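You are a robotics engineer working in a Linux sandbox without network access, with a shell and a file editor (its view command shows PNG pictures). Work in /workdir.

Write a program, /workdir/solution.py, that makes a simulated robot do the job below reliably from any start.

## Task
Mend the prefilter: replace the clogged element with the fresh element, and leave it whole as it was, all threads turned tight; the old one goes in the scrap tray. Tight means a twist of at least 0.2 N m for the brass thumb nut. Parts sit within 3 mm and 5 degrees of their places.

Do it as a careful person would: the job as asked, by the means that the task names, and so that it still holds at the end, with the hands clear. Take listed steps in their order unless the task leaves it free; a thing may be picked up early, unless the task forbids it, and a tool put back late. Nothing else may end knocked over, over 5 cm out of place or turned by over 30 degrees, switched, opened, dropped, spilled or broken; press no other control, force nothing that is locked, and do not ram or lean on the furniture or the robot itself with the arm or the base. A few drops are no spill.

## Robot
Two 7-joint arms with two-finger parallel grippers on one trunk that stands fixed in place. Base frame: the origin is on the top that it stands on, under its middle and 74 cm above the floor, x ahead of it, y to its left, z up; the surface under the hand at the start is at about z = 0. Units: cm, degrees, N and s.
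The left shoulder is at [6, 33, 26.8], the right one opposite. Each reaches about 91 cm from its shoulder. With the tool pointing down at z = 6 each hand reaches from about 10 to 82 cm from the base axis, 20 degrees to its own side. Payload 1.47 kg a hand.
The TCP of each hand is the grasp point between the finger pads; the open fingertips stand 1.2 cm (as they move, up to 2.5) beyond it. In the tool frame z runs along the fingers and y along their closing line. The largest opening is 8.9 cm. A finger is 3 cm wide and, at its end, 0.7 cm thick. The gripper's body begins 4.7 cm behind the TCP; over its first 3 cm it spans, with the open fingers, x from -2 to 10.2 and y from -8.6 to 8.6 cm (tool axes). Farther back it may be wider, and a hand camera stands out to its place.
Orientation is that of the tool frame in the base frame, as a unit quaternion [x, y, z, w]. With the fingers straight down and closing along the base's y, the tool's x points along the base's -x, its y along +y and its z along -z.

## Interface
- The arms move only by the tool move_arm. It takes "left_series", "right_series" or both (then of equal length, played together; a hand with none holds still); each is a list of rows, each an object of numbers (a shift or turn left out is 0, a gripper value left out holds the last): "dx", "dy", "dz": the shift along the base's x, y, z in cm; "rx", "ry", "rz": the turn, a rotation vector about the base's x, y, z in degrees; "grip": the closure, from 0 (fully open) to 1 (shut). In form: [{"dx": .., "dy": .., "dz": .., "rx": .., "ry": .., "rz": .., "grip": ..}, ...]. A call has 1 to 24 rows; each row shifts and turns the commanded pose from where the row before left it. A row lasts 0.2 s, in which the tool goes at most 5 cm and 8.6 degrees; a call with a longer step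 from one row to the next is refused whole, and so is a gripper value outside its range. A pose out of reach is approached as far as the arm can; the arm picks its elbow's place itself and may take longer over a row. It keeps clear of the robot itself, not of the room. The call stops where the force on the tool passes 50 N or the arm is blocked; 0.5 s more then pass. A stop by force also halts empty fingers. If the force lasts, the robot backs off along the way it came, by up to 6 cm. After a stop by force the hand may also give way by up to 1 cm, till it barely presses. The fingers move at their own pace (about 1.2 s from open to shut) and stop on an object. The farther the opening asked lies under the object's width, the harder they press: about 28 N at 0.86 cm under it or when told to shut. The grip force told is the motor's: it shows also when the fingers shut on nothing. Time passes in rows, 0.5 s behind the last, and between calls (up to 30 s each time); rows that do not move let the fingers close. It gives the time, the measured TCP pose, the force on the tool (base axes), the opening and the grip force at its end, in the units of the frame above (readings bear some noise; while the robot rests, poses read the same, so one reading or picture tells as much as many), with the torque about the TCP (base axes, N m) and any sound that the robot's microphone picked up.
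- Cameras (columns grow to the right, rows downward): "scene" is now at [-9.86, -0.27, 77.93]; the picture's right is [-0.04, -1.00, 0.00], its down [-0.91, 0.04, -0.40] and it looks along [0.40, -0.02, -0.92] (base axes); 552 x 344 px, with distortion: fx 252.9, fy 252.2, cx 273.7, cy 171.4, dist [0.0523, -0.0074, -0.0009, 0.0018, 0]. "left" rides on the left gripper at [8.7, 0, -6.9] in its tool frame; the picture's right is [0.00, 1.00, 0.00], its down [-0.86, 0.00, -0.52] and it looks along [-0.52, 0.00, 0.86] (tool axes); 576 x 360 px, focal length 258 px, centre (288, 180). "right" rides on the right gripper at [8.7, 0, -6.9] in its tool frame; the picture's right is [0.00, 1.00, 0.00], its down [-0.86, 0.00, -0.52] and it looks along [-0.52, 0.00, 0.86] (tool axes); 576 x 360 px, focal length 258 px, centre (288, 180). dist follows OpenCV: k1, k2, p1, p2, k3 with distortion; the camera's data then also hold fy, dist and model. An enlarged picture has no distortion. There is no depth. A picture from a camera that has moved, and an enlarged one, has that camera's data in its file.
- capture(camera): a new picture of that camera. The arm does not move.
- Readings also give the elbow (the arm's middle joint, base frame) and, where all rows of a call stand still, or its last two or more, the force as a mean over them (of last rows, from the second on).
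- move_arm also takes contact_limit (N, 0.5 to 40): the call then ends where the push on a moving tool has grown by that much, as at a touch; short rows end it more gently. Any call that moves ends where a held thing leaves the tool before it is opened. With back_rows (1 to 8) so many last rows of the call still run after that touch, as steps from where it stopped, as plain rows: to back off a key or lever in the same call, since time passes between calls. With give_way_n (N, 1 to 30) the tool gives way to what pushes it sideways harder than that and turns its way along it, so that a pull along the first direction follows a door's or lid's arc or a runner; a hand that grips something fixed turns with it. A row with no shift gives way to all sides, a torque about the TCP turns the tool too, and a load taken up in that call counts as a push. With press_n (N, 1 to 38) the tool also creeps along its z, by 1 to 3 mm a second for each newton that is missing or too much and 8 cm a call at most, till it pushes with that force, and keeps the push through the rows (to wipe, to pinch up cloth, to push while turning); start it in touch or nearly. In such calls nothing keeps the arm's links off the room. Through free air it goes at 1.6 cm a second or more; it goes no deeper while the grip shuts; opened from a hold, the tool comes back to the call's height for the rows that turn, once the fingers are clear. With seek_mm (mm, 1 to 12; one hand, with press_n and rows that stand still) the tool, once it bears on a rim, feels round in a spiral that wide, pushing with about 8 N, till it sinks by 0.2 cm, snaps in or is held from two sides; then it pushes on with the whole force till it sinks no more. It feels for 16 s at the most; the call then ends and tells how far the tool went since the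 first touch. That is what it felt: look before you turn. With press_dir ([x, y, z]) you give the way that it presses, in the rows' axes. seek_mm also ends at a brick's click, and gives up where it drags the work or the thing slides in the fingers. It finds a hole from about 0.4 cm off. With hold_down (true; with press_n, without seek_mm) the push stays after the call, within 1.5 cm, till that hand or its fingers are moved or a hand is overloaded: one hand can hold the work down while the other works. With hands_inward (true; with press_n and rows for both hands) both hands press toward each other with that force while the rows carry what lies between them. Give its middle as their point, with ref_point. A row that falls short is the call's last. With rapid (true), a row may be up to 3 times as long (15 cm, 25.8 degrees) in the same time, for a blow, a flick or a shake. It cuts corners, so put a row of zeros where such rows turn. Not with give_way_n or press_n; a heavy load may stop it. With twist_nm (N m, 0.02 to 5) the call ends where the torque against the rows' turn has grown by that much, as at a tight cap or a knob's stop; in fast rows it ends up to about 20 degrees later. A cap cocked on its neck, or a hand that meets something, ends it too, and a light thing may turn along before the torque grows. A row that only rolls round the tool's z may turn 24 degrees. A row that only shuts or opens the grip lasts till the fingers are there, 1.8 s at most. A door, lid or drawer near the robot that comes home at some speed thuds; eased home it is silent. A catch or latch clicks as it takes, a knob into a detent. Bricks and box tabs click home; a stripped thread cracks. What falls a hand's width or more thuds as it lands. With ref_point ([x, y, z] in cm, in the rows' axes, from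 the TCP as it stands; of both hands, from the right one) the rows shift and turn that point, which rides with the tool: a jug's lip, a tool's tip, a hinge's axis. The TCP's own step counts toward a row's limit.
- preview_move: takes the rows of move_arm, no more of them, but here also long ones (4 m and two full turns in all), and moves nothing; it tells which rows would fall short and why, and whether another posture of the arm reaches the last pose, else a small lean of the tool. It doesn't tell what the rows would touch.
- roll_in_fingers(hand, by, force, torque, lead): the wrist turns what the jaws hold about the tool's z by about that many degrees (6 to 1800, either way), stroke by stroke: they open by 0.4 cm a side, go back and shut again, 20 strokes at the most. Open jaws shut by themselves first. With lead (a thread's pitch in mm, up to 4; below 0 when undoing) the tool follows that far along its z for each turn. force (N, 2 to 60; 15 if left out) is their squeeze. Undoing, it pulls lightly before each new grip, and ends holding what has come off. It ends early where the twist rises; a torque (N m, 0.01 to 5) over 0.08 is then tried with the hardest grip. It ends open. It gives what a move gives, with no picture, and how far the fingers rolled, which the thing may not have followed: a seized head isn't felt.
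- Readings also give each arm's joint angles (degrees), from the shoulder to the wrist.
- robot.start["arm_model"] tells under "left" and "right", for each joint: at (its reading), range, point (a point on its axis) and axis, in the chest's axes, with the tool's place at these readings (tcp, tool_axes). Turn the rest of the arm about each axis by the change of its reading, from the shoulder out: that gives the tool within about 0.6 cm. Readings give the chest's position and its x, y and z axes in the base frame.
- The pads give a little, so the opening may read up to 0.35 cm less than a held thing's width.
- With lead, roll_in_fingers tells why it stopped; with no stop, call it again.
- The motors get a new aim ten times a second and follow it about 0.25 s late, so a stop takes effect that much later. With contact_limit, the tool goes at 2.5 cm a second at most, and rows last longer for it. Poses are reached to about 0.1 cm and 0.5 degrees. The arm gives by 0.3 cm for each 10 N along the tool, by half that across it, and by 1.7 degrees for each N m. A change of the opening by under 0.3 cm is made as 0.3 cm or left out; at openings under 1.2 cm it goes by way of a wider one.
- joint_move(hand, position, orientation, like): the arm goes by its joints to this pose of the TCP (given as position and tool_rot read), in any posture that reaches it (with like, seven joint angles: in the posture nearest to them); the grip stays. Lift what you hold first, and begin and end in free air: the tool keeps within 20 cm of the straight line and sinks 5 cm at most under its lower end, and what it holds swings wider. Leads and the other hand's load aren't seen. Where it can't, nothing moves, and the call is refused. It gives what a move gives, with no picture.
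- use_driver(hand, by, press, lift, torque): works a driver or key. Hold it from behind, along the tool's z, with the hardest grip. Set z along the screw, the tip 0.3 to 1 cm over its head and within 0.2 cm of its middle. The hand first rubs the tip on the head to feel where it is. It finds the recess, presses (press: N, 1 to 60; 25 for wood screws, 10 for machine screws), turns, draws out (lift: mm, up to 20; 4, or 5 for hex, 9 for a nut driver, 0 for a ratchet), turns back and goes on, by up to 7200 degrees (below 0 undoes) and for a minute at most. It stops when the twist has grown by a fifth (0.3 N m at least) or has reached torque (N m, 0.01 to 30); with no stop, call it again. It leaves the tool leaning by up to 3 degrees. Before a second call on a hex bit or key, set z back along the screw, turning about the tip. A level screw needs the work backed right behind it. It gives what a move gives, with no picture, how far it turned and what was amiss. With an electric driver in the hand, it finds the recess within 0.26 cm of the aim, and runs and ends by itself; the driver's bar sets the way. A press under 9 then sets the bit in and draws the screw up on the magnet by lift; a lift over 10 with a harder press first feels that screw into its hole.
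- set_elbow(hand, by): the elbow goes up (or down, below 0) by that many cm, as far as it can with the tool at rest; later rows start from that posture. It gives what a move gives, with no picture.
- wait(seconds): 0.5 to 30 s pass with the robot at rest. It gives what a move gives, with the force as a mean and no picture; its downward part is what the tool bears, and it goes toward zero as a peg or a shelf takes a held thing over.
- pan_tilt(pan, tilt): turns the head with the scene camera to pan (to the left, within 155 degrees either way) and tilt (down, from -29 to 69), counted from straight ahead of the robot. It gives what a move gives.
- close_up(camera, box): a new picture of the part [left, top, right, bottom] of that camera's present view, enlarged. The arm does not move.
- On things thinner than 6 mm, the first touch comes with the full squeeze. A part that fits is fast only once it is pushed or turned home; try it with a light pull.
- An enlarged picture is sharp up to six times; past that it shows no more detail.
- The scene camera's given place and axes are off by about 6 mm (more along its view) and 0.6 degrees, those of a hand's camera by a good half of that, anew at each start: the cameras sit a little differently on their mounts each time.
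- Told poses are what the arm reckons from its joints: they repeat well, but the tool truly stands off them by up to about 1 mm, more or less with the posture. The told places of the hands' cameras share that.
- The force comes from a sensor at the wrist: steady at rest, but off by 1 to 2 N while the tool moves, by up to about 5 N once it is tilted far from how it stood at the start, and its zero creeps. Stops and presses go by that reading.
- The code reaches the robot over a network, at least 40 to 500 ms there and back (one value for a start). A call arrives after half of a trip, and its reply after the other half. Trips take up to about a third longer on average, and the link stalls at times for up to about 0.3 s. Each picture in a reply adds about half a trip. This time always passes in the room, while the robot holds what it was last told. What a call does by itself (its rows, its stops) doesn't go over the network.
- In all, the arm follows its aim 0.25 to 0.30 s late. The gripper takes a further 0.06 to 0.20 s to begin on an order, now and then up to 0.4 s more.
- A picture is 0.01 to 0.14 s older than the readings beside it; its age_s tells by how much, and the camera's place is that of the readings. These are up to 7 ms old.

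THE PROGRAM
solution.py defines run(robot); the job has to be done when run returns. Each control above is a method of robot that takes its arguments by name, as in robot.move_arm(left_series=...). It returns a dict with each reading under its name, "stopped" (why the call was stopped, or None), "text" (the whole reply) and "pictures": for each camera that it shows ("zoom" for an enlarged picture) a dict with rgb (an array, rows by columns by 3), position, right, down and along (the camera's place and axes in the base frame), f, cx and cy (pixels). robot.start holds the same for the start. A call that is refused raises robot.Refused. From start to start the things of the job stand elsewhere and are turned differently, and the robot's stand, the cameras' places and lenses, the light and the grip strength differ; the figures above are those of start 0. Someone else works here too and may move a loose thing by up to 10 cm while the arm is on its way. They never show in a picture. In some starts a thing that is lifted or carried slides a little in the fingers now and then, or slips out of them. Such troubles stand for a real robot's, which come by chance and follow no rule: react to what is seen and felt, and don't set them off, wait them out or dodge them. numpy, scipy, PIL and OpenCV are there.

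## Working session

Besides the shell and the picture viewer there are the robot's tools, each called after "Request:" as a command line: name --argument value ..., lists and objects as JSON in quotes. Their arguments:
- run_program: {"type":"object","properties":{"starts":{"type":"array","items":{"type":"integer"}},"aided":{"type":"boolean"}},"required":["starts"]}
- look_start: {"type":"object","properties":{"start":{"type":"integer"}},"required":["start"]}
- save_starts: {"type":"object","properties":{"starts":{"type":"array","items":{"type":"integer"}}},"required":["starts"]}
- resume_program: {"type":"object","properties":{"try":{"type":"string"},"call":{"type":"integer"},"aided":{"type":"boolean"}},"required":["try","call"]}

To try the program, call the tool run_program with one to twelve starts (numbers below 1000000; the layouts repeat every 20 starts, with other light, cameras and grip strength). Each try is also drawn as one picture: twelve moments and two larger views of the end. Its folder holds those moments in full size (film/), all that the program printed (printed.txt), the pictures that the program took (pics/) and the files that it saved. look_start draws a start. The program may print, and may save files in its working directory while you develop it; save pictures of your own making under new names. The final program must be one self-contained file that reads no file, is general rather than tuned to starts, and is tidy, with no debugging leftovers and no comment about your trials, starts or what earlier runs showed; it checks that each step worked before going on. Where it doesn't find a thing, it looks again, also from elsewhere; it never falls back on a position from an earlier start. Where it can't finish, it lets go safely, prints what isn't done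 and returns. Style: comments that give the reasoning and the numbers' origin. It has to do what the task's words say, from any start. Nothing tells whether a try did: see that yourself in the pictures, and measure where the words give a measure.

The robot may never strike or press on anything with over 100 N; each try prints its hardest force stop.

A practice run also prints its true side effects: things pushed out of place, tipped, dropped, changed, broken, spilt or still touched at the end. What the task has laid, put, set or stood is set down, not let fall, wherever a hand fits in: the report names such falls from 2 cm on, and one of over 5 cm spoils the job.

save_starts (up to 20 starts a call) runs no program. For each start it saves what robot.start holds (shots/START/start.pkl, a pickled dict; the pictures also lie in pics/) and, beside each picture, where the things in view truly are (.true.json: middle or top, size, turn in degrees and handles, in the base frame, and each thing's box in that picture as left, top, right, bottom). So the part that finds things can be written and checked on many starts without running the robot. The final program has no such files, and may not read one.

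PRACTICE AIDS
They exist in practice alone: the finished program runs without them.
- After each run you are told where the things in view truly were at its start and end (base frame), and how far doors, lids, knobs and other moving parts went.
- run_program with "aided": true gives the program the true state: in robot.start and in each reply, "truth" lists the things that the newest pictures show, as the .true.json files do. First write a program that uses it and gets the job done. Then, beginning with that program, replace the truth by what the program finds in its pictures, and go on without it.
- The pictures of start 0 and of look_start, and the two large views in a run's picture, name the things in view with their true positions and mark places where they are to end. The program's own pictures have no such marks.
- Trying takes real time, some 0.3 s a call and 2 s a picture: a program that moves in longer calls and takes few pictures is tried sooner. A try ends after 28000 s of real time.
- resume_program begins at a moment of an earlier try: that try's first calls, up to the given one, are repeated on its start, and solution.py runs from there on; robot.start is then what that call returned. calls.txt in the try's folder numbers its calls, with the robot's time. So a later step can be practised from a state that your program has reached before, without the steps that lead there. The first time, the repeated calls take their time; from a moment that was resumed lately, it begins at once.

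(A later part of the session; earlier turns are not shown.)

```bash
cd /workdir && wc -l dev/*.py && cat dev/e_job.py
```

```text
   202 dev/a_head.py
   232 dev/b_arm.py
   373 dev/c_see.py
   152 dev/d_table.py
   934 dev/e_job.py
    24 dev/inj.py
    24 dev/inj2.py
    38 dev/inj3.py
    22 dev/inj4.py
    16 dev/p1.py
    13 dev/p10.py
    64 dev/p2.py
    21 dev/p3.py
    18 dev/p4.py
    14 dev/p5.py
    13 dev/p6.py
    17 dev/p7.py
    31 dev/p8.py
    29 dev/p9.py
    20 dev/r1.py
    63 dev/z_debug.py
  2320 total

# ---------------------------------------------------------------- getting about

class Grip(NamedTuple):
    """How a thing is taken. With a `turn` the hand leans back by that much before it sets the thing down."""
    aim: Aim
    width: float
    soft: bool
    turn: float = 0.0
    square: bool = False    # upright, from above and on its middle: fit for putting it into the filter

    opening = property(lambda self: self.width + 1.8)

    def resembles(self, other):
        roll, lean = abs(self.aim.phi - other.aim.phi), abs(self.aim.lean - other.aim.lean)
        return self.width == other.width and roll < 35 and lean < 30


class Mover:
    """Moves the working hand, and what it holds, over the table without touching anything."""

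    RIGHT_ASIDE = np.array([30.0, -14.0, 42.0])     # out of the head camera's view of the table
    # The left arm rests stretched out to the back, away from the right one; it gets there high over the table.
    LEFT_WAY = [Aim(np.array([36.0, 48.0, 36.0]), 27.0), Aim(np.array([11.0, 82.0, 32.0]), 85.0),
                Aim(np.array([-34.0, 84.0, 25.0]), 128.0)]

    def __init__(self, robot):
        self.robot, self.table = robot, Table()
        self.left, self.right = (Hand(robot, side, self.table.wall_gaps) for side in ("left", "right"))
        self.hand, self.load, self.grip = self.right, None, None

    def shape(self, opening, lean):
        """Points on the hand and its load, in the tool frame."""
        cargo = [self.grip.aim.local(self.load.hull())] if self.load else []
        return np.vstack([hand_shape(opening, lean), *cargo])

    def rolls(self, xy, angle=0.0, every=15):
        """The values of phi that the wrist allows at xy, at steps from a bearing."""
        rolls = [self.hand.roll_to(angle + turn, xy) for turn in range(0, 360, every)]
        return [phi for phi in rolls if abs(phi - self.hand.outward(xy)) <= WRIST_RANGE + 12]

    def strain(self, aim, shape, but=(), hand=None):
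        """A cost for a pose: the room that it lacks of 3 cm, and how near it takes the arm to its limits.

        A touch counts more, most of all one of the gripper's body: a fingertip that lands early may still grip.
        """
        hand = hand or self.hand
        stretch = apart(aim.carry([0, 0, -WRIST_BACK]), SHOULDER[hand.side])
        roll, gaps = abs(aim.phi - hand.outward(aim.pos)), self.table.gaps(aim.carry(shape), but)
        spins = aim.lean > FAR_LEAN and 1 < roll < 40   # the wrist passes its dead centre well only in the arm's plane
        room = max(0.0, 3.0 - gaps.min()) + max(0.0, -gaps.min()) + 3.0 * max(0.0, 0.3 - gaps[shape[:, 2] < 0].min())
        wrist = 0.002 * roll + 0.1 * max(0.0, roll - WRIST_RANGE + 5)
        reach = 0.3 * max(0.0, stretch - 65.0) + 2.0 * max(0.0, stretch - 68.5)     # at 70 cm the arm is straight
        return room + wrist + reach + 10.0 * (spins or hand.cramped(aim))

    def upright(self, aim):
        """Where a far lean begins and ends: high up, and as far toward the middle as the upright hand needs."""
        hand, shape = self.hand, self.shape(OPEN, 0.0)
        shoulder, outward = SHOULDER[hand.side], hand.outward(aim.pos)
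        for xy in np.linspace(shoulder + np.clip(apart(aim.pos, shoulder), 34.0, 60.0) * unit(outward), MIDDLE, 12):
            pose = Aim(at(xy, HIGH), aim.phi + hand.outward(xy) - outward)
            if not (hand.awkward(xy, 0.0) or hand.cramped(pose)) and self.table.room(pose.carry(shape)) > 3.0:
                break
        return pose

    def route(self, entry, goal):
        """Poses that lead up and across to over `entry`, if the arm can follow them and go on to the goal."""
        hand, table, start = self.hand, self.table, self.hand.pose
        shape = self.shape(max(hand.width, 6.6), max(start.lean, goal.lean))
        to_wall = min(1.0, table.wall_gaps(start.carry(shape)).min() - 0.1)
        detour = Aim(at(MIDDLE, 0), hand.outward(MIDDLE))
        for via in ([], [entry._replace(pos=start.pos)], [start._replace(pos=entry.pos)], [detour]):
            way = [start, *via, entry]
            passed = [a.toward(b, share).at_height(0) for a, b in zip(way, way[1:]) for share in np.linspace(0, 1, 16)]
            swept = np.vstack([aim.carry(shape) for aim in passed])
            z = CRUISE - FINGER_TIP - swept[:, 2].min()
            while table.room(swept + [0, 0, z], ("mast", "shoulders", "walls")) < 1.0:  # the arm minds the robot itself
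                z += 2.0
            way = [aim.at_height(max(z, aim.pos[2])) for aim in way]
            passed = [aim.at_height(z) for aim in passed[1:]] + [entry, goal]
            if (all(abs(aim.phi - hand.outward(aim.pos)) < WRIST_RANGE + 12 for aim in via)
                    and not any(hand.cramped(aim) for aim in passed)
                    and table.wall_gaps(swept).min() > to_wall and hand.reaches([*way, entry, goal])):
                return way
        return None

    def go_over(self, goals, opening=None, backs=(0.0,)):
        """Go to over the first goal in reach, or over a pose that far back along the tool; gives its number.

        The hand travels upright to a goal with a far lean, and takes up the lean by the joints.
        """
        hand = self.hand
        if hand.pose.lean > FAR_LEAN:
            self.straighten()
        for (index, goal), back in itertools.product(enumerate(goals[:30]), backs):
            entry = goal.backed(back)
            if goal.lean > FAR_LEAN:
                descent, start = [*map(entry.at_height, np.linspace(HIGH, entry.pos[2], 5)), goal], self.upright(entry)
                way = not any(map(hand.cramped, descent)) and hand.posture(*descent) and self.route(start, start)
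            else:
                way = self.route(entry, goal)
            if way:
                LOG("go_over", index, goal, "z", way[-1].pos[2], len(way))
                hand.move(way[0])
                for aim in way[1:]:
                    hand.move(aim, opening)
                if hand.swung and abs(hand.pose.lean) < 5:
                    hand.raise_elbow()
                if goal.lean <= FAR_LEAN or self.lean_over(entry, goal):
                    return index
        raise OutOfReach("the place is out of reach")

    def lean_over(self, entry, goal):
        """Take up a far lean, and keep it if the way down is in reach: only now can that be previewed."""
        try:
            self.hand.repose(entry.at_height(HIGH))
        except self.robot.Refused:
            return False
        if self.hand.reaches([entry, goal]):
            return True
        self.straighten()
        return False

    def straighten(self):
        """After a lean or a stretch, rise and bring the arm back to its usual posture."""
        hand = self.hand
        hand.feel(at(hand.aim, max(hand.aim[2], 12.0)), 10.0, 2.0)
        hand.head_for(hand.pose.at_height(max(hand.aim[2], HIGH)))
        upright = self.upright(hand.pose)
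        if hand.aim[2] < HIGH - 1.0:    # at full stretch, or by the other arm, it has to draw back as it rises
            hand.head_for(hand.pose._replace(pos=upright.pos))
        hand.repose(upright)

    def lower(self, pos):
        if self.hand.feel(pos, 8.0, 2.0):
            raise Trouble("something is in the hand's way")

    def rise_clear(self):
        """Rise over everything. At the end of its reach the hand must first come in."""
        hand, height = self.hand, max(LEAFLET_TOP + 9.5, self.hand.aim[2])
        if not hand.reaches([hand.pose.at_height(height)]):
            inside = MIDDLE if hand is self.right else MIDDLE + [0, 18]
            with contextlib.suppress(OutOfReach):
                self.go_over([Aim(at(inside, z), hand.outward(inside)) for z in (height, hand.aim[2], CRUISE)])
        hand.head_for(hand.pose.at_height(height))

    def rest_left(self, phi):
        self.left.move(self.LEFT_WAY[0]._replace(phi=phi))
        for aim in self.LEFT_WAY[1:]:
            self.left.repose(aim)
        self.hand = self.right

    def unwind_left(self):
        """Rest the left arm from its first pose, rolling its wrist away from the nearer stop."""
        self.rest_left(self.left.pose.phi + (-70 if self.left.joints[6] > 0 else 90))

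    def stand_aside(self):
        """Both arms out of the head camera's view, the right one in its usual posture."""
        aside = Aim(self.RIGHT_ASIDE, self.right.outward(self.RIGHT_ASIDE))
        if self.hand is self.left:
            self.rise_clear()
            self.rest_left(self.LEFT_WAY[0].phi)
        if np.linalg.norm(self.right.aim - aside.pos) > 1:
            self.rise_clear()
            self.right.head_for(aside)
            self.right.repose(aside)

    def use(self, hand):
        if hand is not self.hand and not self.load:
            self.stand_aside()
            self.hand = hand
            for aim in self.LEFT_WAY[1::-1] if hand is self.left else []:
                hand.repose(aim)

    def choose_hand(self, xy, slack=0.0, other=False):
        """Go on with the hand that reaches a place better, or with the `other` one if it is not far behind."""
        barred = 0.5 * max(0.0, -xy[1])     # on its own side, the waiting right arm is in the left one's way
        lead = self.right.awkward(xy, slack) - self.left.awkward(xy, slack) - barred
        self.use(self.left if (lead > 0) != (other and abs(lead) < 8.0) else self.right)


# ---------------------------------------------------------------- finding things

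class Finder(Mover):
    """Measures the filter and the tray, and finds the loose parts wherever and however they lie."""

    def __init__(self, robot):
        super().__init__(robot)
        self.head, self.first_view = HeadCamera(robot, self.table.screens), None
        self.cameras = {hand: HandCamera(robot, hand, self.table.screens) for hand in (self.left, self.right)}
        self.nuts = [Thing(f"{which} nut", NUT, "home") for which in ("first", "second")]
        self.cover, self.old = Thing("cover", COVER, "home"), Thing("clogged element", CLOGGED, "home")
        self.fresh = Thing("fresh element", FRESH, "aside")
        self.things = [*self.nuts, self.cover, self.old, self.fresh]
        self.studs, self.attempt = None, 0

    camera = property(lambda self: self.cameras[self.hand])
    centre = property(lambda self: np.mean(self.studs, 0))
    axis = property(lambda self: bearing(self.studs[1] - self.studs[0]))
    tray = property(lambda self: self.table.blocks["tray"][0])

    def viewpoints(self, point, z, back):
        """Costs and poses for looking at a point. The camera looks inward, so the hand best stands `back` from it."""
        self.choose_hand(point, slack=8.0)
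        width, options = self.hand.width, []
        for phi in self.rolls(point, 7 * self.attempt, 20):
            for shift in itertools.product((back, 12.0, -3.0), (0.0, -8.0, 8.0)):
                aim = Aim(at(point[:2] + np.array(shift) @ axes(phi), z), phi)
                sight = np.linspace(point, aim.carry(CAMERA), 24)[2:]
                finger = abs(abs(aim.local(sight)) - [0.0, width / 2 + 1.0, 0.0]) < [2.0, 1.6, FINGER_TIP + 0.5]
                hidden = 0.5 * (self.table.room(sight, ("walls", "studs")) < 0) + 5.0 * finger.all(1).any()
                options.append((self.strain(aim, hand_shape(width)) + 0.07 * apart(shift, (back, 0)) + hidden, aim))
        return options

    def look_round(self, xy):
        """A wide picture of a place from 26 cm up, with the square to search in it; none where no hand gets there."""
        try:
            self.go_over(cheapest(self.viewpoints(at(xy, 3.0), 26.0, 8.0)))
        except OutOfReach:
            return
        yield self.camera.look(at(xy, 0), 19.0), xy, 14.0

    def outlooks(self, near=None):
        """Pictures to search, each with the middle and half side of its square: by the head, then by a hand."""
        if near is not None:
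            yield from self.look_round(near)
        self.stand_aside()
        yield self.head.look(at(MIDDLE, 0), 28.0), MIDDLE, 26.0
        for shift in sorted(itertools.product((15, -8, 39), (13, -13, 39, -39)), key=np.linalg.norm):
            xy = MIDDLE + shift
            if self.table.edge_gaps(xy) > -4.0 and not all(hand.awkward(xy, 8.0) for hand in self.cameras):
                yield from self.look_round(xy)

    def changes(self, colour):
        """The head's pictures of the places where it sees this colour, or a glare, and did not see it at first."""
        self.stand_aside()
        now, before = (Plan(view, MIDDLE, 1.5, 60.0, 0.3) for view in (self.head.look(), self.first_view))
        gain = np.max([cv2.GaussianBlur(now.maps[key] - cv2.dilate(before.maps[key], np.ones((3, 3))), (0, 0), 1.5)
                       for key in (colour, "pale")], 0)
        count, labels = cv2.connectedComponents(np.uint8((gain > 0.4) & (self.table.edge_gaps(now.points) > -3.0)))
        patches = sorted((now.points[labels == label] for label in range(1, count)), key=len, reverse=True)
        for point in (patch.mean(0) for patch in patches[:8] if len(patch) > 8):    # a quarter of a nut's outline
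            yield self.head.look(point, 12.0), point[:2], 5.0

    def survey(self):
        """Chart the table and find the filter by its two nuts, then the tray and the fresh element."""
        self.stand_aside()
        self.robot.pan_tilt(pan=8, tilt=62)
        wide = self.head.look()
        self.table.chart(wide)
        rough = next((pair for outlook in self.outlooks() for pair in find_nut_pairs(*outlook)), None)
        if rough is None:
            raise Lost("the filter is not in sight")
        self.measure_studs(rough)
        shift = at(self.centre - np.mean(rough, 0), 0)   # the hand's camera now tells how far the head's is off
        self.head.shift += shift
        self.first_view = wide.placed(wide.origin + shift, wide.axes)
        self.table.chart(self.first_view)
        self.table.note_filter(self.studs)
        for nut, stud in zip(self.nuts, self.studs):
            nut.stand(stud, BAR_TOP)
        for thing in (self.cover, self.old):
            thing.stand(self.centre, SOCKET_FLOOR, self.axis - 90)
        for thing in self.things[:-1]:
            self.table.note(thing)
        self.search_tray()
        poses = (pose for outlook in self.outlooks() for _, pose in self.guesses(self.fresh, *outlook))
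        self.fresh.pose = next(poses, None)
        if self.fresh.pose is None:
            raise Lost("the fresh element is not in sight")
        self.table.note(self.fresh)
        LOG("survey", self.centre, self.axis, self.tray, self.fresh.pose, shift)
< truncated lines 295-646 >
...ince the grip centres a thing the other way.
        """
        hand, kind, shape = self.hand, self.load.kind, hand_shape(self.grip.opening)
        seat = at(xy, foot + kind.height + kind.above)
        aims = cheapest((self.strain(Aim(seat, phi), shape, ("filter",)), Aim(seat, phi)) for phi in rolls)
        aim = aims[self.go_over(aims)]
        for peck in [(0, 0), (0.17, 0), (-0.17, 0), (0, 0.15), (0, -0.15), (0.34, 0), (-0.34, 0)]:
            over = Aim(seat + at(np.array(peck) @ axes(aim.phi), entry), aim.phi)
            self.lower(over.pos)
            hand.settle(over)
            touched = hand.feel(at(hand.aim, seat[2] - 0.8), 5.0, 0.2)
            LOG("insert", self.load.name, peck, touched, hand.pos[2] - seat[2], hand.force)
            if touched and hand.pos[2] < seat[2] + slack:
                return hand.pos[2] - seat[2]
            hand.feel(at(hand.aim, over.pos[2]), 15.0)
        raise Trouble(f"the {self.load.name} does not go in")


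# ---------------------------------------------------------------- the nuts

class Threader(Handler):
    """Turns the thumb nuts, stroke by stroke, with the wrist following the thread."""

    NUT_OPENING = 3.6
    LEAD = PITCH * STROKE / 360     # how far one stroke moves a nut
    SEATED = 0.25                   # within the 3 mm asked for; the cover rocks by 1 mm between the nuts
    TIGHT = 0.22                    # the twist asked for, and the sensor's noise

    def __init__(self, robot):
        super().__init__(robot)
        self.seats = {}     # for each stud, what the camera reads for the height of a tight nut

    def first_roll(self, stud):
        """The phi from which an undoing stroke on this stud has most room."""
        shape, pos = hand_shape(self.NUT_OPENING), at(self.studs[stud], NUT_TOP + NUT.above)
        but = ("studs", *(thing.name for thing in self.things))
        starts = self.hand.outward(pos) + np.arange(-WRIST_RANGE, WRIST_RANGE - STROKE + 1, 7.0)
        return min(starts, key=lambda phi: max(self.strain(Aim(pos, phi + turn), shape, but)
                                               for turn in np.linspace(0, STROKE, 9)))

    def come_to_nut(self, stud, phi):
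        aim = Aim(at(self.studs[stud], NUT_TOP + NUT.above), phi)
        self.go_over([aim], self.NUT_OPENING)
        self.lower(aim.pos + [0, 0, 2.8])
        if self.hand.feel(aim.pos, 6.0, 0.35):
            raise Trouble("something is in the fingers' way")

    def nut_rise(self, stud):
        """How far the nut between the open fingers stands over its seat, by its rim's shift along the view."""
        xy, guess = self.studs[stud], self.hand.pos[2] - NUT.above + 0.25
        view = self.camera.look(at(xy, guess), 2.6)
        discs = find_discs(view, xy, 0.65, guess, NUT.head.radius, 0.45)    # this leaves the disc's lower rim out
        if not discs:
            raise Trouble("there is no nut on the stud")
        away = xy - view.origin[:2]
        share = (discs[0].xy - view.origin[:2]) @ away / (away @ away)
        top = view.origin[2] - (view.origin[2] - guess) / share
        return top - self.seats.setdefault(stud, top)

    def roll(self, angle, pitch):
        count = max(1, math.ceil(abs(angle) / 23.01))
        return [{"rz": angle / count, "dz": pitch * angle / count / 360}] * count

    def turn(self, rows):
        if self.hand.play(rows):
            raise Trouble("the nut could not be turned")
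        if abs(self.hand.width - 2 * NUT.head.radius) > 0.3:
            raise Trouble("the fingers missed the nut")

    def stroke(self, stud, rise, phi, angle, after=()):
        """Swing the open fingers back to phi, shut them on the nut and turn it."""
        hand, aim = self.hand, Aim(at(self.studs[stud], NUT_TOP + NUT.above + rise), phi)
        back = phi - hand.pose.phi
        if hand.width < self.NUT_OPENING - 0.4 or abs(back) > 2:
            relax = {"dz": float(min(0.0, aim.pos[2] - hand.aim[2]))}
            hand.play([relax, {"grip": closure(self.NUT_OPENING)}, *self.roll(back, 0.0)])
        trim = as_row(aim.pos - hand.pos, aim.rot * hand.rot.inv())
        self.turn([trim, {"grip": 1.0}, *self.roll(angle, PITCH), *after])

    def unscrew(self, nut, stud):
        """After each stroke the hand rises 0.3 cm: the thread pulls back with 3 to 7 N, a free nut does not."""
        self.use(self.right)
        hand, phi, nut.place = self.hand, self.first_roll(stud), "astray"
        self.come_to_nut(stud, phi + STROKE)
        rise, unloaded = self.nut_rise(stud), hand.force[2]
        for count in range(24):     # the thread holds for some 14 strokes
            self.stroke(stud, min(rise + count * self.LEAD, 0.8), phi, STROKE, after=[{"dz": 0.3}, {}, {}, {}])
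            if hand.force[2] > unloaded - 2.5 and not hand.feel(at(hand.aim, STUD_TOP + 3.6), 6.0, 0.2):
                LOG("unscrewed", count + 1, rise, hand.width)
                nut.stand(hand.aim, hand.aim[2] - NUT.above - NUT.height)
                return self.hold(nut, Grip(hand.pose, 2 * NUT.head.radius, False, square=True))
        raise Trouble("the nut does not come off")

    def run_down(self, stud):
        """Start the nut in the hand on its stud and turn it down to just over its seat.

        The thread begins 0.65 cm over the seat; a nut that lands on the stud's end stops at 1.0 or more.
        """
        hand, nut, phi = self.hand, self.load, self.first_roll(stud) + STROKE
        self.insert(self.studs[stud], BAR_TOP, [phi], 2.2, 0.88)
        hand.play([{"dz": -0.08}, *self.roll(-STROKE, PITCH)])
        self.load, nut.place = None, "astray"
        nut.stand(self.studs[stud], BAR_TOP)
        before = math.inf
        while True:
            hand.grip(self.NUT_OPENING)
            rise = self.nut_rise(stud)
            LOG("rise", rise)
            if rise < 0.04 or rise > before - 0.04:
                break
            before, angle = rise, min(360 * (rise - 0.025) / PITCH, 4 * STROKE)
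            count = math.ceil(angle / STROKE)
            for k in range(count):
                self.stroke(stud, rise - k * self.LEAD, phi, -angle / count)
        if abs(rise) > self.SEATED:
            raise Trouble("the nut does not run down to its seat")
        nut.place = "home"
        self.table.note(nut)

    def twist(self, stud):
        """Turn the nut on till the pads slip round it; tells if the twist has reached TIGHT on the way.

        The twist peaks only once in 30 degrees, as the pads pass over the knurls, and it fades at rest. So it is
        watched during a slow turn through two such peaks, from the sensor's zero with the fingers still open.
        """
        self.use(self.right)
        hand, phi = self.hand, self.first_roll(stud) + STROKE
        self.come_to_nut(stud, phi)
        hand.settle(Aim(at(self.studs[stud], NUT_TOP + NUT.above), phi))
        stopped = hand.play([{"grip": 1.0}, *[{"rz": -3.0}] * 23], twist_nm=self.TIGHT)
        LOG("twist", stud, hand.read("finger_force"), hand.pose.phi - phi, bool(stopped))
        self.turn([{"grip": 1.0}, *[{"rz": -5.0}] * 18])
        hand.grip(self.NUT_OPENING)
        if abs(self.nut_rise(stud)) > self.SEATED:
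            raise Trouble("a nut is not on its seat")
        return "torque" in (stopped or "")


# ---------------------------------------------------------------- the job

class Job(Threader):
    """The steps. Each can be repeated after any mishap, since it starts from where its part then is."""

    ATTEMPTS, SEARCHES = 16, 3

    def lift(self, thing, righting=True):
        """Pick the thing up from where it is now: anyone may have moved what is not on the filter."""
        if thing.place != "home":
            if thing.misses and self.tray.gap(at(thing.xy, 0)) < 3.0:   # its fall, or a finger, may have moved the tray
                self.search_tray(self.tray.xy)
            self.locate(thing)
            hull = thing.hull()
            cornered = hull[:, 2].min() < TRAY_RIM and self.table.room(hull * [1, 1, 0], (thing.name, "tray")) < 1.5
            if cornered and len(thing.misses) > (1 if thing.kind is NUT else 3):   # the others may tip over from it
                with contextlib.suppress(OutOfReach):
                    self.drag(thing)
                    self.locate(thing)
        studs = [k for k, xy in enumerate(self.studs) if apart(thing.xy, xy) < 0.6 and thing.pose[2] > BAR_TOP]
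        if thing.kind is NUT and studs:
            self.unscrew(thing, studs[0])
        else:
            self.take(thing, righting)

    def put_aside(self, thing):
        if thing.place != "aside":
            self.lift(thing)
            self.park()

    def fetch(self, thing, square=True):
        """Get the thing into the right hand. If it stands on its head in a corner, that takes three regrips."""
        for _ in range(5):
            self.lift(thing, square)
            if self.hand is self.right and (self.grip.square or not square):
                return
            if not self.grip.turn:      # there was no room for a better grip
                self.blocked.append(thing.xy)
            self.park()
        raise Trouble(f"the {thing.name} does not stand up")

    def in_tray(self, thing):
        hull = thing.hull()
        return self.tray.gap(hull * [1, 1, 0]).max() < 0.3 and hull[:, 2].min() < TRAY_FLOOR + 1.0

    def scrap(self):
        """Set the clogged element down in the tray, unless it is there already, and see that it is inside."""
        old = self.old
        if len(old.misses) > 2 and self.in_tray(old):   # it fell in by itself, and lies where no fingers fit
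            old.place = "tray"
        if old.place != "tray":
            self.fetch(old, square=False)
            self.search_tray(self.tray.xy)
            tray = self.tray
            spots = [(0.3 * math.hypot(*shift), tray.xy + np.array(shift) @ axes(tray.angle))
                     for shift in itertools.product((0, -2, 2, -3.8, 3.8), (0, -2.2, 2.2))]
            self.put_down(spots, TRAY_FLOOR, "tray", (0, -12, -24))    # a leaning hand reaches nearer its shoulder
        self.search_tray(self.tray.xy)
        self.locate(old)
        if not self.in_tray(old):
            old.place = "astray"
            raise Trouble("the clogged element is not inside the tray")

    def check_seat(self, thing, tolerance):
        self.locate(thing)
        off = thing.pose[:3] - at(self.centre, SOCKET_FLOOR + thing.kind.height / 2)
        if abs(off[2]) > tolerance or math.hypot(*off[:2]) > 0.6 or not thing.upright:
            thing.place = "astray"
            raise Trouble(f"the {thing.name} is not on its seat")

    def fit_element(self):
        fresh = self.fresh
        if fresh.place != "home":
            self.fetch(fresh)
            self.insert(self.centre, SOCKET_FLOOR, self.rolls(self.centre), 3.0, 1.1)   # 0.4 cm under the spigot's top
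            fresh.stand(self.centre, SOCKET_FLOOR)
            self.let_go("home")
        self.check_seat(fresh, 0.6)

    def fit_cover(self):
        """On the studs' ends the cover would stop 2.4 cm high, and with its bowl on the socket's lip 0.5 cm."""
        cover = self.cover
        if cover.place == "astray":     # in its fall it may have hit the element
            self.put_aside(cover)
        if self.attempt and cover.place != "home":
            self.fit_element()
        self.fetch(cover)
        high = self.insert(self.centre, SOCKET_FLOOR, self.rolls(self.centre, self.axis, 180), 6.0, 1.3)
        cover.stand(self.centre, SOCKET_FLOOR, self.axis - 90)
        self.let_go("home")
        if high > 0.3:      # it may only have slid in the fingers
            self.check_seat(cover, 0.3)

    def fit_nut(self, stud):
        self.fetch(self.nuts[stud])
        self.run_down(stud)

    def tighten(self):
        """Tightening one nut can ease the other, so both are turned till both are tight in two rounds running."""
        tight = []
        while tight[-4:] != [True] * 4:
            if len(tight) == 16:
                raise Trouble("the nuts do not get tight")
            tight += [self.twist(stud) for stud in (1, 0)]

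    def regroup(self):
        """After a mishap: set down what is still held, or else open the fingers and rise.

        Whatever keeps going wrong, it may be the arm's posture, so from the second time on that is renewed.
        """
        hand = self.hand
        if self.load and hand.held:
            if self.attempt > 1:
                self.straighten()
            return self.park()
        if self.load:
            self.load.stand(hand.pos, 0.0)
            self.load.place, self.load = "astray", None
        hand.grip(max(hand.width + 1.0, 4.4))
        if hand.aim[2] < CRUISE:
            hand.feel(hand.pose.backed(self.BACK).pos, 10.0, 2.0)
        if abs(hand.pose.lean) > 5:
            self.straighten()
        if self.attempt > 1:
            self.stand_aside()

    def persist(self, step):
        """Repeat a step till it works; tells if it has."""
        searches = 0
        for self.attempt in range(self.ATTEMPTS):
            try:
                if self.attempt:
                    self.regroup()
                step()
                return True
            except (Trouble, self.robot.Refused) as trouble:
                LOG("TROUBLE", trouble)
                print(f"Setback: {trouble}")
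                searches += isinstance(trouble, Lost)
                if searches == self.SEARCHES:
                    break
        return False

    def do(self):
        """Take the steps in their order, up to one that cannot be done; then let go and clear the table."""
        steps = {
            "move the left arm away": self.unwind_left,
            "find the filter, the tray and the fresh element": self.survey,
            "take the first nut off": lambda: self.put_aside(self.nuts[0]),
            "take the second nut off": lambda: self.put_aside(self.nuts[1]),
            "take the cover off": lambda: self.put_aside(self.cover),
            "put the clogged element in the tray": self.scrap,
            "fit the fresh element": self.fit_element,
            "fit the cover": self.fit_cover,
            "fit the first nut": lambda: self.fit_nut(0),
            "fit the second nut": lambda: self.fit_nut(1),
            "tighten the nuts": self.tighten,
            "see that the clogged element is still in the tray": self.scrap,
        }
        left = list(steps)
        while left and self.persist(steps[left[0]]):
            MARK(left[0])
            left.pop(0)
        if not self.persist(self.regroup) and self.load:     # it cannot be carried off, so it is set down right there
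            with contextlib.suppress(Trouble, self.robot.Refused):
                self.hand.feel(at(self.hand.aim, 0.0), 3.0)
                self.let_go("astray")
        self.persist(self.stand_aside)
        print("Not done: " + "; ".join(left) + "." if left else "The filter is mended.")


def run(robot):
    Job(robot).do()
```

```bash
cd /workdir && sed -n 290,480p dev/e_job.py
```

```text
            sight(0, 3.0)
            sight(1, 3.0)
        if {s[0] for s in sightings} != {0, 1}:
            raise Trouble("the nuts are not where the head saw them")
        studs, miss = camera.calibrate(sightings, studs)
        for index, turns in enumerate([(-55, 25, 105), (105, 25, -55)]):
            for turn in turns:
                hand.move(Aim(at(studs[index], 18.0), outward + turn))
                sight(index, 0.8)
        self.studs, miss = camera.calibrate(sightings, studs)
        LOG("studs", self.studs, miss, len(sightings), camera.mount, apart(*self.studs))
        if len(sightings) < 7 or miss > 0.12 or abs(apart(*self.studs) - STUD_SPAN) > 0.25:
            raise Trouble("the sightings of the nuts disagree")

    def search_tray(self, last=None):
        """Note where the tray is; it is looked for round its last place first."""
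        for view, xy, half in self.outlooks(last):
            found = find_tray(view, xy, half + 8)
            if found:
                LOG("tray", found)
                return self.table.note_tray(*found)
        raise Lost("the tray is not in sight")

    def unclaimed(self, thing, view, pose):
        """Whether no other part is known to show at this pose; the cover is too unlike the rest to matter."""
        others = [other for other in self.things if other is not thing and other.pose is not None
                  and other.place != "astray" and COVER not in (thing.kind, other.kind)]
        return all(apart(pose, view.cast(other.point(share * other.kind.height), pose[2])) > 1.5
                   for other in others for share in (0.0, 0.5, 1.0))

    def doubt(self, kind, pose):
        """What a match loses for its place. On the pale filter a pale part stands out less, which is allowed for."""
        seated = apart(pose, self.centre) < 1.5 and abs(pose[4]) < 15
        hangs = kind is COVER and min(math.dist(pose[:3], at(xy, STUD_TOP - 2.6)) for xy in self.studs) < 1.2
        return self.table.doubt(kind, pose) - (0.08 * seated + 0.11 * hangs) * (kind.head.colour == "pale")

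    def guesses(self, thing, view, xy, half):
        """Scored poses of the thing that this picture suggests and that no other thing explains, the best first."""
        kind = thing.kind
        found = guess_poses(view, kind, xy, half, 0.0, kind.rests + kind.leans * (self.attempt > 0))
        if apart(xy, self.centre) < half + 9:
            found += [guess for along, *perch in kind.perches
                      for guess in guess_poses(view, kind, self.centre + along * unit(self.axis), *perch)]
        found = [(score - self.doubt(kind, pose), pose) for score, pose in found if self.unclaimed(thing, view, pose)]
        LOG("  guesses", thing.name, xy, half, [(s, p[:5].round(1)) for s, p in sorted(found, key=lambda f: -f[0])[:3]])
        return sorted((guess for guess in found if guess[0] > -0.2), key=lambda guess: -guess[0])

    def leads(self, thing):
        """Poses worth a close look: its last one, then what has changed on the table, then any likeness."""
        tried = [thing.pose]
        yield thing.pose
        if apart(thing.xy, self.centre) < STUD_SPAN:    # over a stud it may show as no change
            stud = min(self.studs, key=lambda xy: apart(xy, thing.xy))
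            yield np.r_[stud, STUD_TOP - 1.5, 0.0, 0.0, 0.0]
        searches = ([outlook] for outlook in self.outlooks(thing.xy))
        for outlooks in itertools.chain([self.changes(thing.kind.head.colour)], searches):
            guesses, spent = [guess for outlook in outlooks for guess in self.guesses(thing, *outlook)], len(tried)
            for score, pose in sorted(guesses, key=lambda guess: -guess[0]):
                if score > -0.14 and len(tried) < spent + 2 and all(apart(pose, other) > 2.5 for other in tried):
                    tried.append(pose)
                    yield pose

    def examine(self, thing, lead):
        """Look at a place from two sides, best 20 cm apart; gives the best score and pose for the thing there."""
        kind, views, half = thing.kind, [], 2.0 + 0.2 * thing.kind.size
        height = max(CRUISE + 0.6 * (kind.size - NUT.size), lead[2] + 10.0)     # for all of it to be in the picture
        costs, aims = zip(*self.viewpoints(lead[:3], height, 4.0))
        eyes = np.array([aim.carry(CAMERA) for aim in aims])
        pairs = np.add.outer(costs, costs) + 0.15 * np.maximum(20 - np.linalg.norm(eyes[:, None] - eyes, axis=-1), 0)
        order = np.argsort(pairs.min(1) + [1e-5 * abs(aim.phi - self.hand.pose.phi) for aim in aims])
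        for _ in range(2):
            try:
                order = np.argsort(pairs[order[self.go_over([aims[k] for k in order])]])
            except OutOfReach:
                return -1.0, lead
            views.append(self.camera.look(lead[:3], half + 1.1 * kind.size + 1.0))
            if kind.head.colour == "yellow":    # the leaflet's white margin cannot pass for it, but it may lie there
                views[-1].screens = []
        return self.fit(thing, views, lead, half)

    def fit(self, thing, views, lead, half):
        """The best score and pose within `half` of a lead: each view's guesses are fitted to both views."""
        near = [[pose for _, pose in self.guesses(thing, view, lead[:2], half) if apart(pose, lead) < half + 4]
                for view in views]
        starts = [(order, pose) for order, poses in zip((views, views[::-1]), near) for pose in poses[:4]]
        if self.hand is self.left and all(near) and apart(near[0][0], near[1][0]) < 1.6:
            # This camera's mount is not measured, so each view may be off by half of that; they are made to meet.
            shift = (near[1][0] - near[0][0]) * [0.5, 0.5, 0, 0, 0, 0]
            met = [view.placed(view.origin + side * shift[:3], view.axes) for view, side in zip(views, (1, -1))]
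            starts.append((met, near[0][0] + shift))
        fits = [refine_pose(order, thing.kind, pose, self.doubt) for order, pose in starts]
        fits = [fit for fit in fits if any(self.unclaimed(thing, view, fit[1]) for view in views)]
        score, pose = max(fits, key=lambda fit: fit[0], default=(-1.0, lead))
        LOG("examine", thing.name, getattr(self, "hand", None) and self.hand.side, score, pose, TRUTH(thing, pose), [(s, round(p[4])) for s, p in sorted(fits, key=lambda f: -f[0])[1:]])
        return score, pose

    def locate(self, thing):
        """A true match mostly scores 0.1 to 0.35 over chance; a lesser one counts only if none is better."""
        self.table.blocks.pop(thing.name, None)
        best = (-1.0, None)
        for count, lead in enumerate(self.leads(thing)):
            fit = self.examine(thing, lead)
            if fit[0] > -0.05 and apart(fit[1], lead) > 1.5:    # at the window's edge only a part may have matched
                fit = max(fit, self.examine(thing, fit[1]), key=lambda fit: fit[0])
            best = max(best, fit, key=lambda fit: fit[0])
            if best[0] > max(0.1 - 0.025 * count, 0.02):
                break
        if best[0] < 0:
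            raise Lost(f"the {thing.name} is not in sight")
        pose = thing.pose = best[1]
        # On the bare table a thing can only rest in a few ways, which is surer than the fit.
        hull, tilt = thing.hull(), thing.kind.nearest_rest(pose[4])
        alone = self.table.room(hull * [1, 1, 0], ("walls",)) > 0.3
        if alone or (abs(pose[2] - thing.kind.level(tilt)) < 0.5 and abs(pose[4] - tilt) < 12):
            thing.stand(pose, 0.0, pose[3], tilt)
        self.table.note(thing)


# ---------------------------------------------------------------- taking and putting

class Handler(Finder):
    """Picks parts up, stands fallen ones up again, sets them down and fits them."""

    # For each way of resting: the hand's lean as it grips, and its turn. At -33 degrees the camera is 1.4 cm
    # over the table, and at 62 the gripper's body is as near to it. What stands on its head is first laid down.
    RIGHTING = {50: [(-15, 50)], 90: [(-33, 90)], 130: [(-22, 40)], 180: [(-33, 90), (-15, 77)]}
    LEANS = (0, -25, 25, 45, 60)    # for getting at what lies close to something high
    BACK = 5.5      # this far back along the tool, the fingers are clear of any of the parts

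    def __init__(self, robot):
        super().__init__(robot)
        self.blocked = []   # spots where a thing could not be put down, or stood up

    def holds(self, thing, righting):
        """All ways to take the thing, each with a cost. Those that only carry it into the open cost more."""
        kind, (angle, tilt), right = thing.kind, thing.pose[3:5], self.hand is self.right
        top, floor = thing.point(kind.height), max(thing.hull()[:, 2].min(), 0.0)
        along, up = frame(thing.pose).T[1:]
        if apart(thing.xy, self.centre) < 4.0:      # the fingers are not to close on the spigot
            floor = max(floor, min(SPIGOT_TOP, thing.pose[2] - 0.7))
        symmetric = tilt == 180 or (kind.round and thing.upright)     # the part that is gripped stands on its axis
        carrying = 2.3 if thing.place == "aside" else 1.5   # what was put aside lies in the open already

        def around(point, phi, lean, aside=0.0):
            """The aim whose pads get round this point, while the fingertips stay 0.2 cm over the floor."""
            cos, sin = abs(unit(lean))
            aim = Aim(Aim(point, phi, lean).carry([aside, 0, 0]), phi, lean)
            depth = max(0.8, (floor + 0.2 + FINGER_TIP * cos + FINGER_HALF_WIDTH * sin - aim.pos[2]) / cos)
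            return [aim.backed(depth)] if depth < FINGER_TIP + 0.05 else []

        if thing.upright:
            square = right and (thing.place == "home" or (floor < 0.01 and tilt == 0))
            for phi in self.rolls(top, bearing(along), 15 if kind.round else 180):
                if kind.round or square:
                    aim = Aim(top + [0, 0, kind.above], phi)
                    yield 0.0, Grip(aim, 2 * kind.head.radius, kind.head.soft, square=square)
                else:       # a cover that may hang askew is taken by its bowl, and turned straight
                    turn, point = math.degrees(math.asin(up[:2] @ unit(phi))), thing.point(kind.body.high)
                    for lean in (-turn, 0.0):
                        yield -0.3, Grip(Aim(point, phi, lean), 2 * kind.body.radius, False, turn)
        if not kind.round and (thing.upright or 60 < tilt < 115):   # the cover can also be pinched by an end of its bar
            bar = kind.head
            width = 2 * bar.radius if thing.upright else bar.high - bar.low
            for phi, end in itertools.product(self.rolls(top, bearing(along), 180), (-4.3, 4.3)):
                point = kind.placed([0, end, (bar.low + bar.high) / 2], thing.pose)
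                yield from ((2.5, Grip(aim, width, False)) for aim in around(point, phi, 0))
        rolls = self.rolls(top, angle, 90 if kind.round else 180)
        if symmetric or kind is NUT:    # these can be taken with any roll, also in the arm's own plane
            rolls = [*self.rolls(top, angle), self.hand.outward(top)]
        for phi in rolls:
            off = 0.0 if symmetric and kind.round else abs(wrap(phi - angle))
            skew = min(off, 180 - off)
            endwise = skew > 45 and not (symmetric or kind is NUT)
            point = thing.point(kind.height / 2 if endwise else kind.waist)
            grip = Grip(None, kind.height if endwise else 2 * kind.body.radius, kind.body.soft)
            ways = list(itertools.product(self.LEANS, [0], (0.0, -1.0, 1.0) if kind.round else [0.0]))
            if righting and right and (off < 1 or (tilt == 180 and skew < 1)):
                ways += [(lean, turn, 0.0) for lean, turn in self.RIGHTING.get(tilt, [])]
            for lean, turn, aside in ways:
                if not kind.round and abs(wrap(lean + (tilt if off < 90 else -tilt))) < 55:     # the bar is in the way
                    continue
                cost = 0.0 if turn else carrying + 0.01 * abs(lean) + 0.3 * (skew > 1) + 0.5 * abs(aside)
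                yield from ((cost, grip._replace(aim=aim, turn=turn)) for aim in around(point, phi, lean, aside))

    def grips(self, thing, righting):
        """The ways to take the thing, the best first; those like one that has just failed come later."""
        options = [(cost + self.strain(grip.aim, hand_shape(grip.opening, grip.aim.lean), (thing.name, "tray"))
                    + sum(map(grip.resembles, thing.misses)), grip)
                   for cost, grip in self.holds(thing, righting)]
        LOG("  grips", [(c, round(g.aim.phi - self.hand.outward(thing.xy)), g.aim.lean, g.turn) for c, g in sorted(options, key=lambda o: o[0])[:4]])
        if not options:
```

```bash
cd /workdir && sed -n 480,652p dev/e_job.py
```

```text
        if not options:
            raise OutOfReach(f"there is no way to grip the {thing.name}")
        return cheapest(options)

    def centred(self, thing, grip):
        """The grip on an upright thing, corrected by a last, close look at its top."""
        kind, top, phi = thing.kind, thing.point(thing.kind.height), grip.aim.phi
        found = []
        for end in [0] if kind.round else [-STUD_SPAN / 2, STUD_SPAN / 2]:
            guess, radius = top[:2] + end * unit(phi), kind.head.radius if kind.round else HOLE_RADIUS
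            view = self.camera.look(at(guess, top[2]), radius + 1.2)
            found += find_discs(view, guess, 0.8, top[2], radius, 0.5, 0.12 if kind.round else 0.2)[:1]
        LOG("centred", thing.name, top, found)
        if len(found) < 2 - kind.round:
            raise Trouble(f"the {thing.name} is no longer where it was seen")
        if not kind.round:
            phi += wrap(bearing(found[1].xy - found[0].xy) - phi)
        thing.stand(np.mean([disc.xy for disc in found], 0), 0.0, phi - 90)
        return grip._replace(aim=Aim(at(thing.xy, grip.aim.pos[2]), phi))

    def hold(self, thing, grip):
        """Note that the fingers have the thing, if their opening shows it."""
        hand = self.hand
        if not max(0.7, (grip.width - 0.3) * grip.soft) < hand.width < grip.width + 0.45:
            raise Trouble(f"the fingers missed the {thing.name}")
        hand.held, thing.misses = hand.width, []
        self.load, self.grip = thing, grip._replace(square=grip.square and abs(hand.width - grip.width) < 0.3)
        self.table.blocks.pop(thing.name, None)

    def take(self, thing, righting):
        """Grip the thing and lift it clear; with `righting`, best in a way that lets a fallen one be stood up."""
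        measured = thing.place == "home"
        self.choose_hand(thing.xy, other=self.attempt % 4 == 3 and bool(thing.misses) and not measured)
        hand, grips = self.hand, self.grips(thing, righting)
        thing.misses.append(grips[0])
        grip = grips[self.go_over([g.aim for g in grips], grips[0].opening + 1.0, (self.BACK, 12.0))]
        thing.misses[-1], thing.place = grip, "astray" if measured else thing.place
        nearer = 1.0 * (grip.square and thing.kind is COVER)    # from there the camera sees both its holes
        self.lower(grip.aim.backed(self.BACK - nearer).pos)
        if grip.square and not measured:
            grip = self.centred(thing, grip)
        hand.move(grip.aim.backed(np.linalg.norm(hand.aim - grip.aim.pos)), grip.opening)
        if grip.square:
            self.lower(grip.aim.backed(3.0).pos)
            hand.settle(grip.aim.backed(3.0))
        if hand.feel(grip.aim.pos, 6.0, 0.35):
            # Next to the plate a fingertip comes to rest on it, up to 1 cm early; the pads still reach the thing.
            if np.linalg.norm(hand.pos - grip.aim.pos) > 1.0:
                raise Trouble("something is in the fingers' way")
            hand.play([{"dz": 0.2}])
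            grip = grip._replace(aim=hand.pose, turn=0.0, square=False)
        free = hand.force
        hand.grip(grip.width - 0.56 if grip.soft else 0.0)     # 16 N on the pleats, else all 28 N
        LOG("grip", thing.name, hand.width, hand.force, grip.square, grip.turn, hand.joints.round())
        if math.dist(hand.force, free) > 5.0 and hand.width < grip.width - 0.3:    # lifted like this, it may shoot off
            raise Trouble(f"the {thing.name} is pinched askew against something")
        self.hold(thing, grip)
        if hand.feel(hand.aim + [0, 0, 3.5], 12.0):
            self.let_go("astray")
            raise Trouble(f"the {thing.name} is caught")

    def drag(self, thing):
        """Draw a thing out of a corner that has no room for the fingers, with their shut tips on its top.

        They press with just 3 N, since the tray that it may lie in comes along at twice that.
        """
        self.choose_hand(thing.xy)
        hand, but, steps = self.hand, (thing.name, "tray"), np.array([[1.0], [2.0], [3.0]])
        way = max((at(unit(angle), 0) for angle in range(0, 360, 15)),
                  key=lambda way: self.table.gaps(at(thing.xy, 0) + steps * way, but).sum())
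        top, options = at(thing.xy, thing.hull()[:, 2].max()), []
        for phi, lean in itertools.product(self.rolls(top), self.LEANS):
            # On a nut, which is no higher than a rim beside it, flat tips keep off that rim by standing aside.
            tip = Aim(top + (0.3 if lean else 0.8) * (thing.kind is NUT) * way, phi, lean)
            touch = Grip(tip._replace(pos=tip.carry([np.sign(lean) * FINGER_HALF_WIDTH, 0, -FINGER_TIP])), 0.0, False)
            cost = self.strain(touch.aim, hand_shape(0.0, lean), but) + 0.02 * abs(lean)
            options.append((cost + 2 * sum(map(touch.resembles, thing.misses)), touch))
        touches = cheapest(options)
        thing.misses.append(touches[self.go_over([touch.aim for touch in touches], 0.0)])
        start = thing.misses[-1].aim.pos
        self.lower(start + [0, 0, 1.2])
        if hand.feel(start - [0, 0, 0.4 * top[2]], 2.0, 0.2):     # a tilted thing is lower over its middle
            hand.play([as_row(0.3 * way)] * 12, press_n=3, press_dir=[0, 0, -1])
        LOG("drag", thing.xy, way, thing.misses[-1].aim, hand.pos - start, hand.force, sorted(o[0] for o in options)[:5])
        hand.feel(hand.aim + [0, 0, self.BACK], 10.0, 2.0)

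    def let_go(self, place):
        hand, thing, self.load = self.hand, self.load, None
        thing.place = place
        self.table.note(thing)
        hand.grip(self.grip.opening)
        hand.feel(hand.pose.backed(self.BACK).pos, 10.0, 2.0)

    def regrip_strain(self, kind, xy, angle, tilt):
        """The strain of the next grip on a thing put down like this: one that stands it up, or a square one."""
        if kind.round and not tilt:     # any roll will do, so there is always one with room
            return 0.0
        z, lean, turns = (3.0, -33.0, [0]) if tilt else (kind.height + kind.above, 0.0, [-90, 90])
        aims = [Aim(at(xy, z), self.right.roll_to(angle + turn, xy), lean) for turn in turns]
        return min(self.strain(aim, hand_shape(self.grip.opening), hand=self.right) for aim in aims)

    def put_down(self, spots, floor, place, sways=(0,)):
        """Set the load down at the spot, and with the roll and extra lean, for which the costs are least."""
        hand, thing, grip, kind = self.hand, self.load, self.grip, self.load.kind
        along, up = (attitude(0.0, grip.aim.lean + grip.turn) * grip.aim.rot.inv()).apply(frame(thing.pose).T[1:])
        tilt = kind.nearest_rest(90 - bearing([math.hypot(*up[:2]), up[2]]))
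        heading = bearing(up) if tilt % 180 else bearing(along) - 90    # of its tilt, from the hand's phi
        middle, options = grip.aim.local(thing.pose[:3]), []
        for sway, (cost, xy) in itertools.product(sways, spots):
            lean = grip.aim.lean + grip.turn + sway
            shape = self.shape(grip.opening, lean)
            for phi in self.rolls(xy, hand.outward(xy)):
                aim = Aim(np.zeros(3), phi, lean)
                aim = aim._replace(pos=at(xy - aim.carry(middle)[:2], floor - aim.carry(shape)[:, 2].min()))
                total = cost + 0.15 * abs(sway) + self.strain(aim, shape, ("tray",))
                if place == "aside" and not grip.square:    # an easy next grip is worth much, but not a touch now
                    total += min(1.5 * self.regrip_strain(kind, xy, phi + heading, tilt), 12.0)
                    total += 12.0 * (self.table.room(aim.carry(shape), ("tray",)) < 0)
                options.append((total, aim))
        aims = cheapest(options)
        self.blocked.append(aims[0].carry(middle)[:2])      # till it has worked
        aim = aims[self.go_over(aims)]
        self.blocked[-1] = aim.carry(middle)[:2]
        slack = 1.3 if grip.square else 3.0     # after a rough grip it may hang otherwise than reckoned
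        if hand.feel(aim.pos + [0, 0, slack + 0.3], 8.0, 2.0) or not hand.feel(aim.pos - [0, 0, slack], 3.0, 0.2):
            raise Trouble("the table is not where it was expected")
        LOG("put_down", thing.name, hand.side, aim.carry(middle), hand.pos[2] - aim.pos[2], aim.phi - hand.outward(aim.pos), aim.lean, hand.joints.round(), min(o[0] for o in options))
        thing.stand(self.blocked.pop(), floor, aim.phi + heading, tilt)
        self.let_go(place)
        if aim.lean:
            self.straighten()

    def park(self):
        """Put the load aside on the table. The best place is kept for the cover while that is still to come off."""
        avoid = [(xy, 10.0) for xy in self.blocked[-3:]]
        avoid += [(self.RIGHT_ASIDE[:2], 19.0)] * (self.hand is self.left)    # the right hand waits there
        if self.cover.place == "home" and self.fresh.place != "home":
            avoid += [(xy, 15.0) for _, xy in self.table.free_spots(self.cover, [], self.right.awkward)[:1]]
        self.put_down(self.table.free_spots(self.load, avoid, self.right.awkward), 0.0, "aside")

    def insert(self, xy, foot, rolls, entry, slack):
        """Lower the load from `entry` cm over its seat till it touches within `slack` of it; gives that height.

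        The play is only about 0.12 cm, so where it lands on a rim the places around are tried. They lie
        mostly along the fingers' width, since the grip centres a thing the other way.
        """
        hand, kind, shape = self.hand, self.load.kind, hand_shape(self.grip.opening)
        seat = at(xy, foot + kind.height + kind.above)
        aims = cheapest((self.strain(Aim(seat, phi), shape, ("filter",)), Aim(seat, phi)) for phi in rolls)
        aim = aims[self.go_over(aims)]
        for peck in [(0, 0), (0.17, 0), (-0.17, 0), (0, 0.15), (0, -0.15), (0.34, 0), (-0.34, 0)]:
            over = Aim(seat + at(np.array(peck) @ axes(aim.phi), entry), aim.phi)
            self.lower(over.pos)
            hand.settle(over)
            touched = hand.feel(at(hand.aim, seat[2] - 0.8), 5.0, 0.2)
            LOG("insert", self.load.name, peck, touched, hand.pos[2] - seat[2], hand.force)
            if touched and hand.pos[2] < seat[2] + slack:
                return hand.pos[2] - seat[2]
            hand.feel(at(hand.aim, over.pos[2]), 15.0)
        raise Trouble(f"the {self.load.name} does not go in")


# ---------------------------------------------------------------- the nuts

class Threader(Handler):
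    """Turns the thumb nuts, stroke by stroke, with the wrist following the thread."""

    NUT_OPENING = 3.6
    LEAD = PITCH * STROKE / 360     # how far one stroke moves a nut
    SEATED = 0.25                   # within the 3 mm asked for; the cover rocks by 1 mm between the nuts
    TIGHT = 0.22                    # the twist asked for, and the sensor's noise

    def __init__(self, robot):
```

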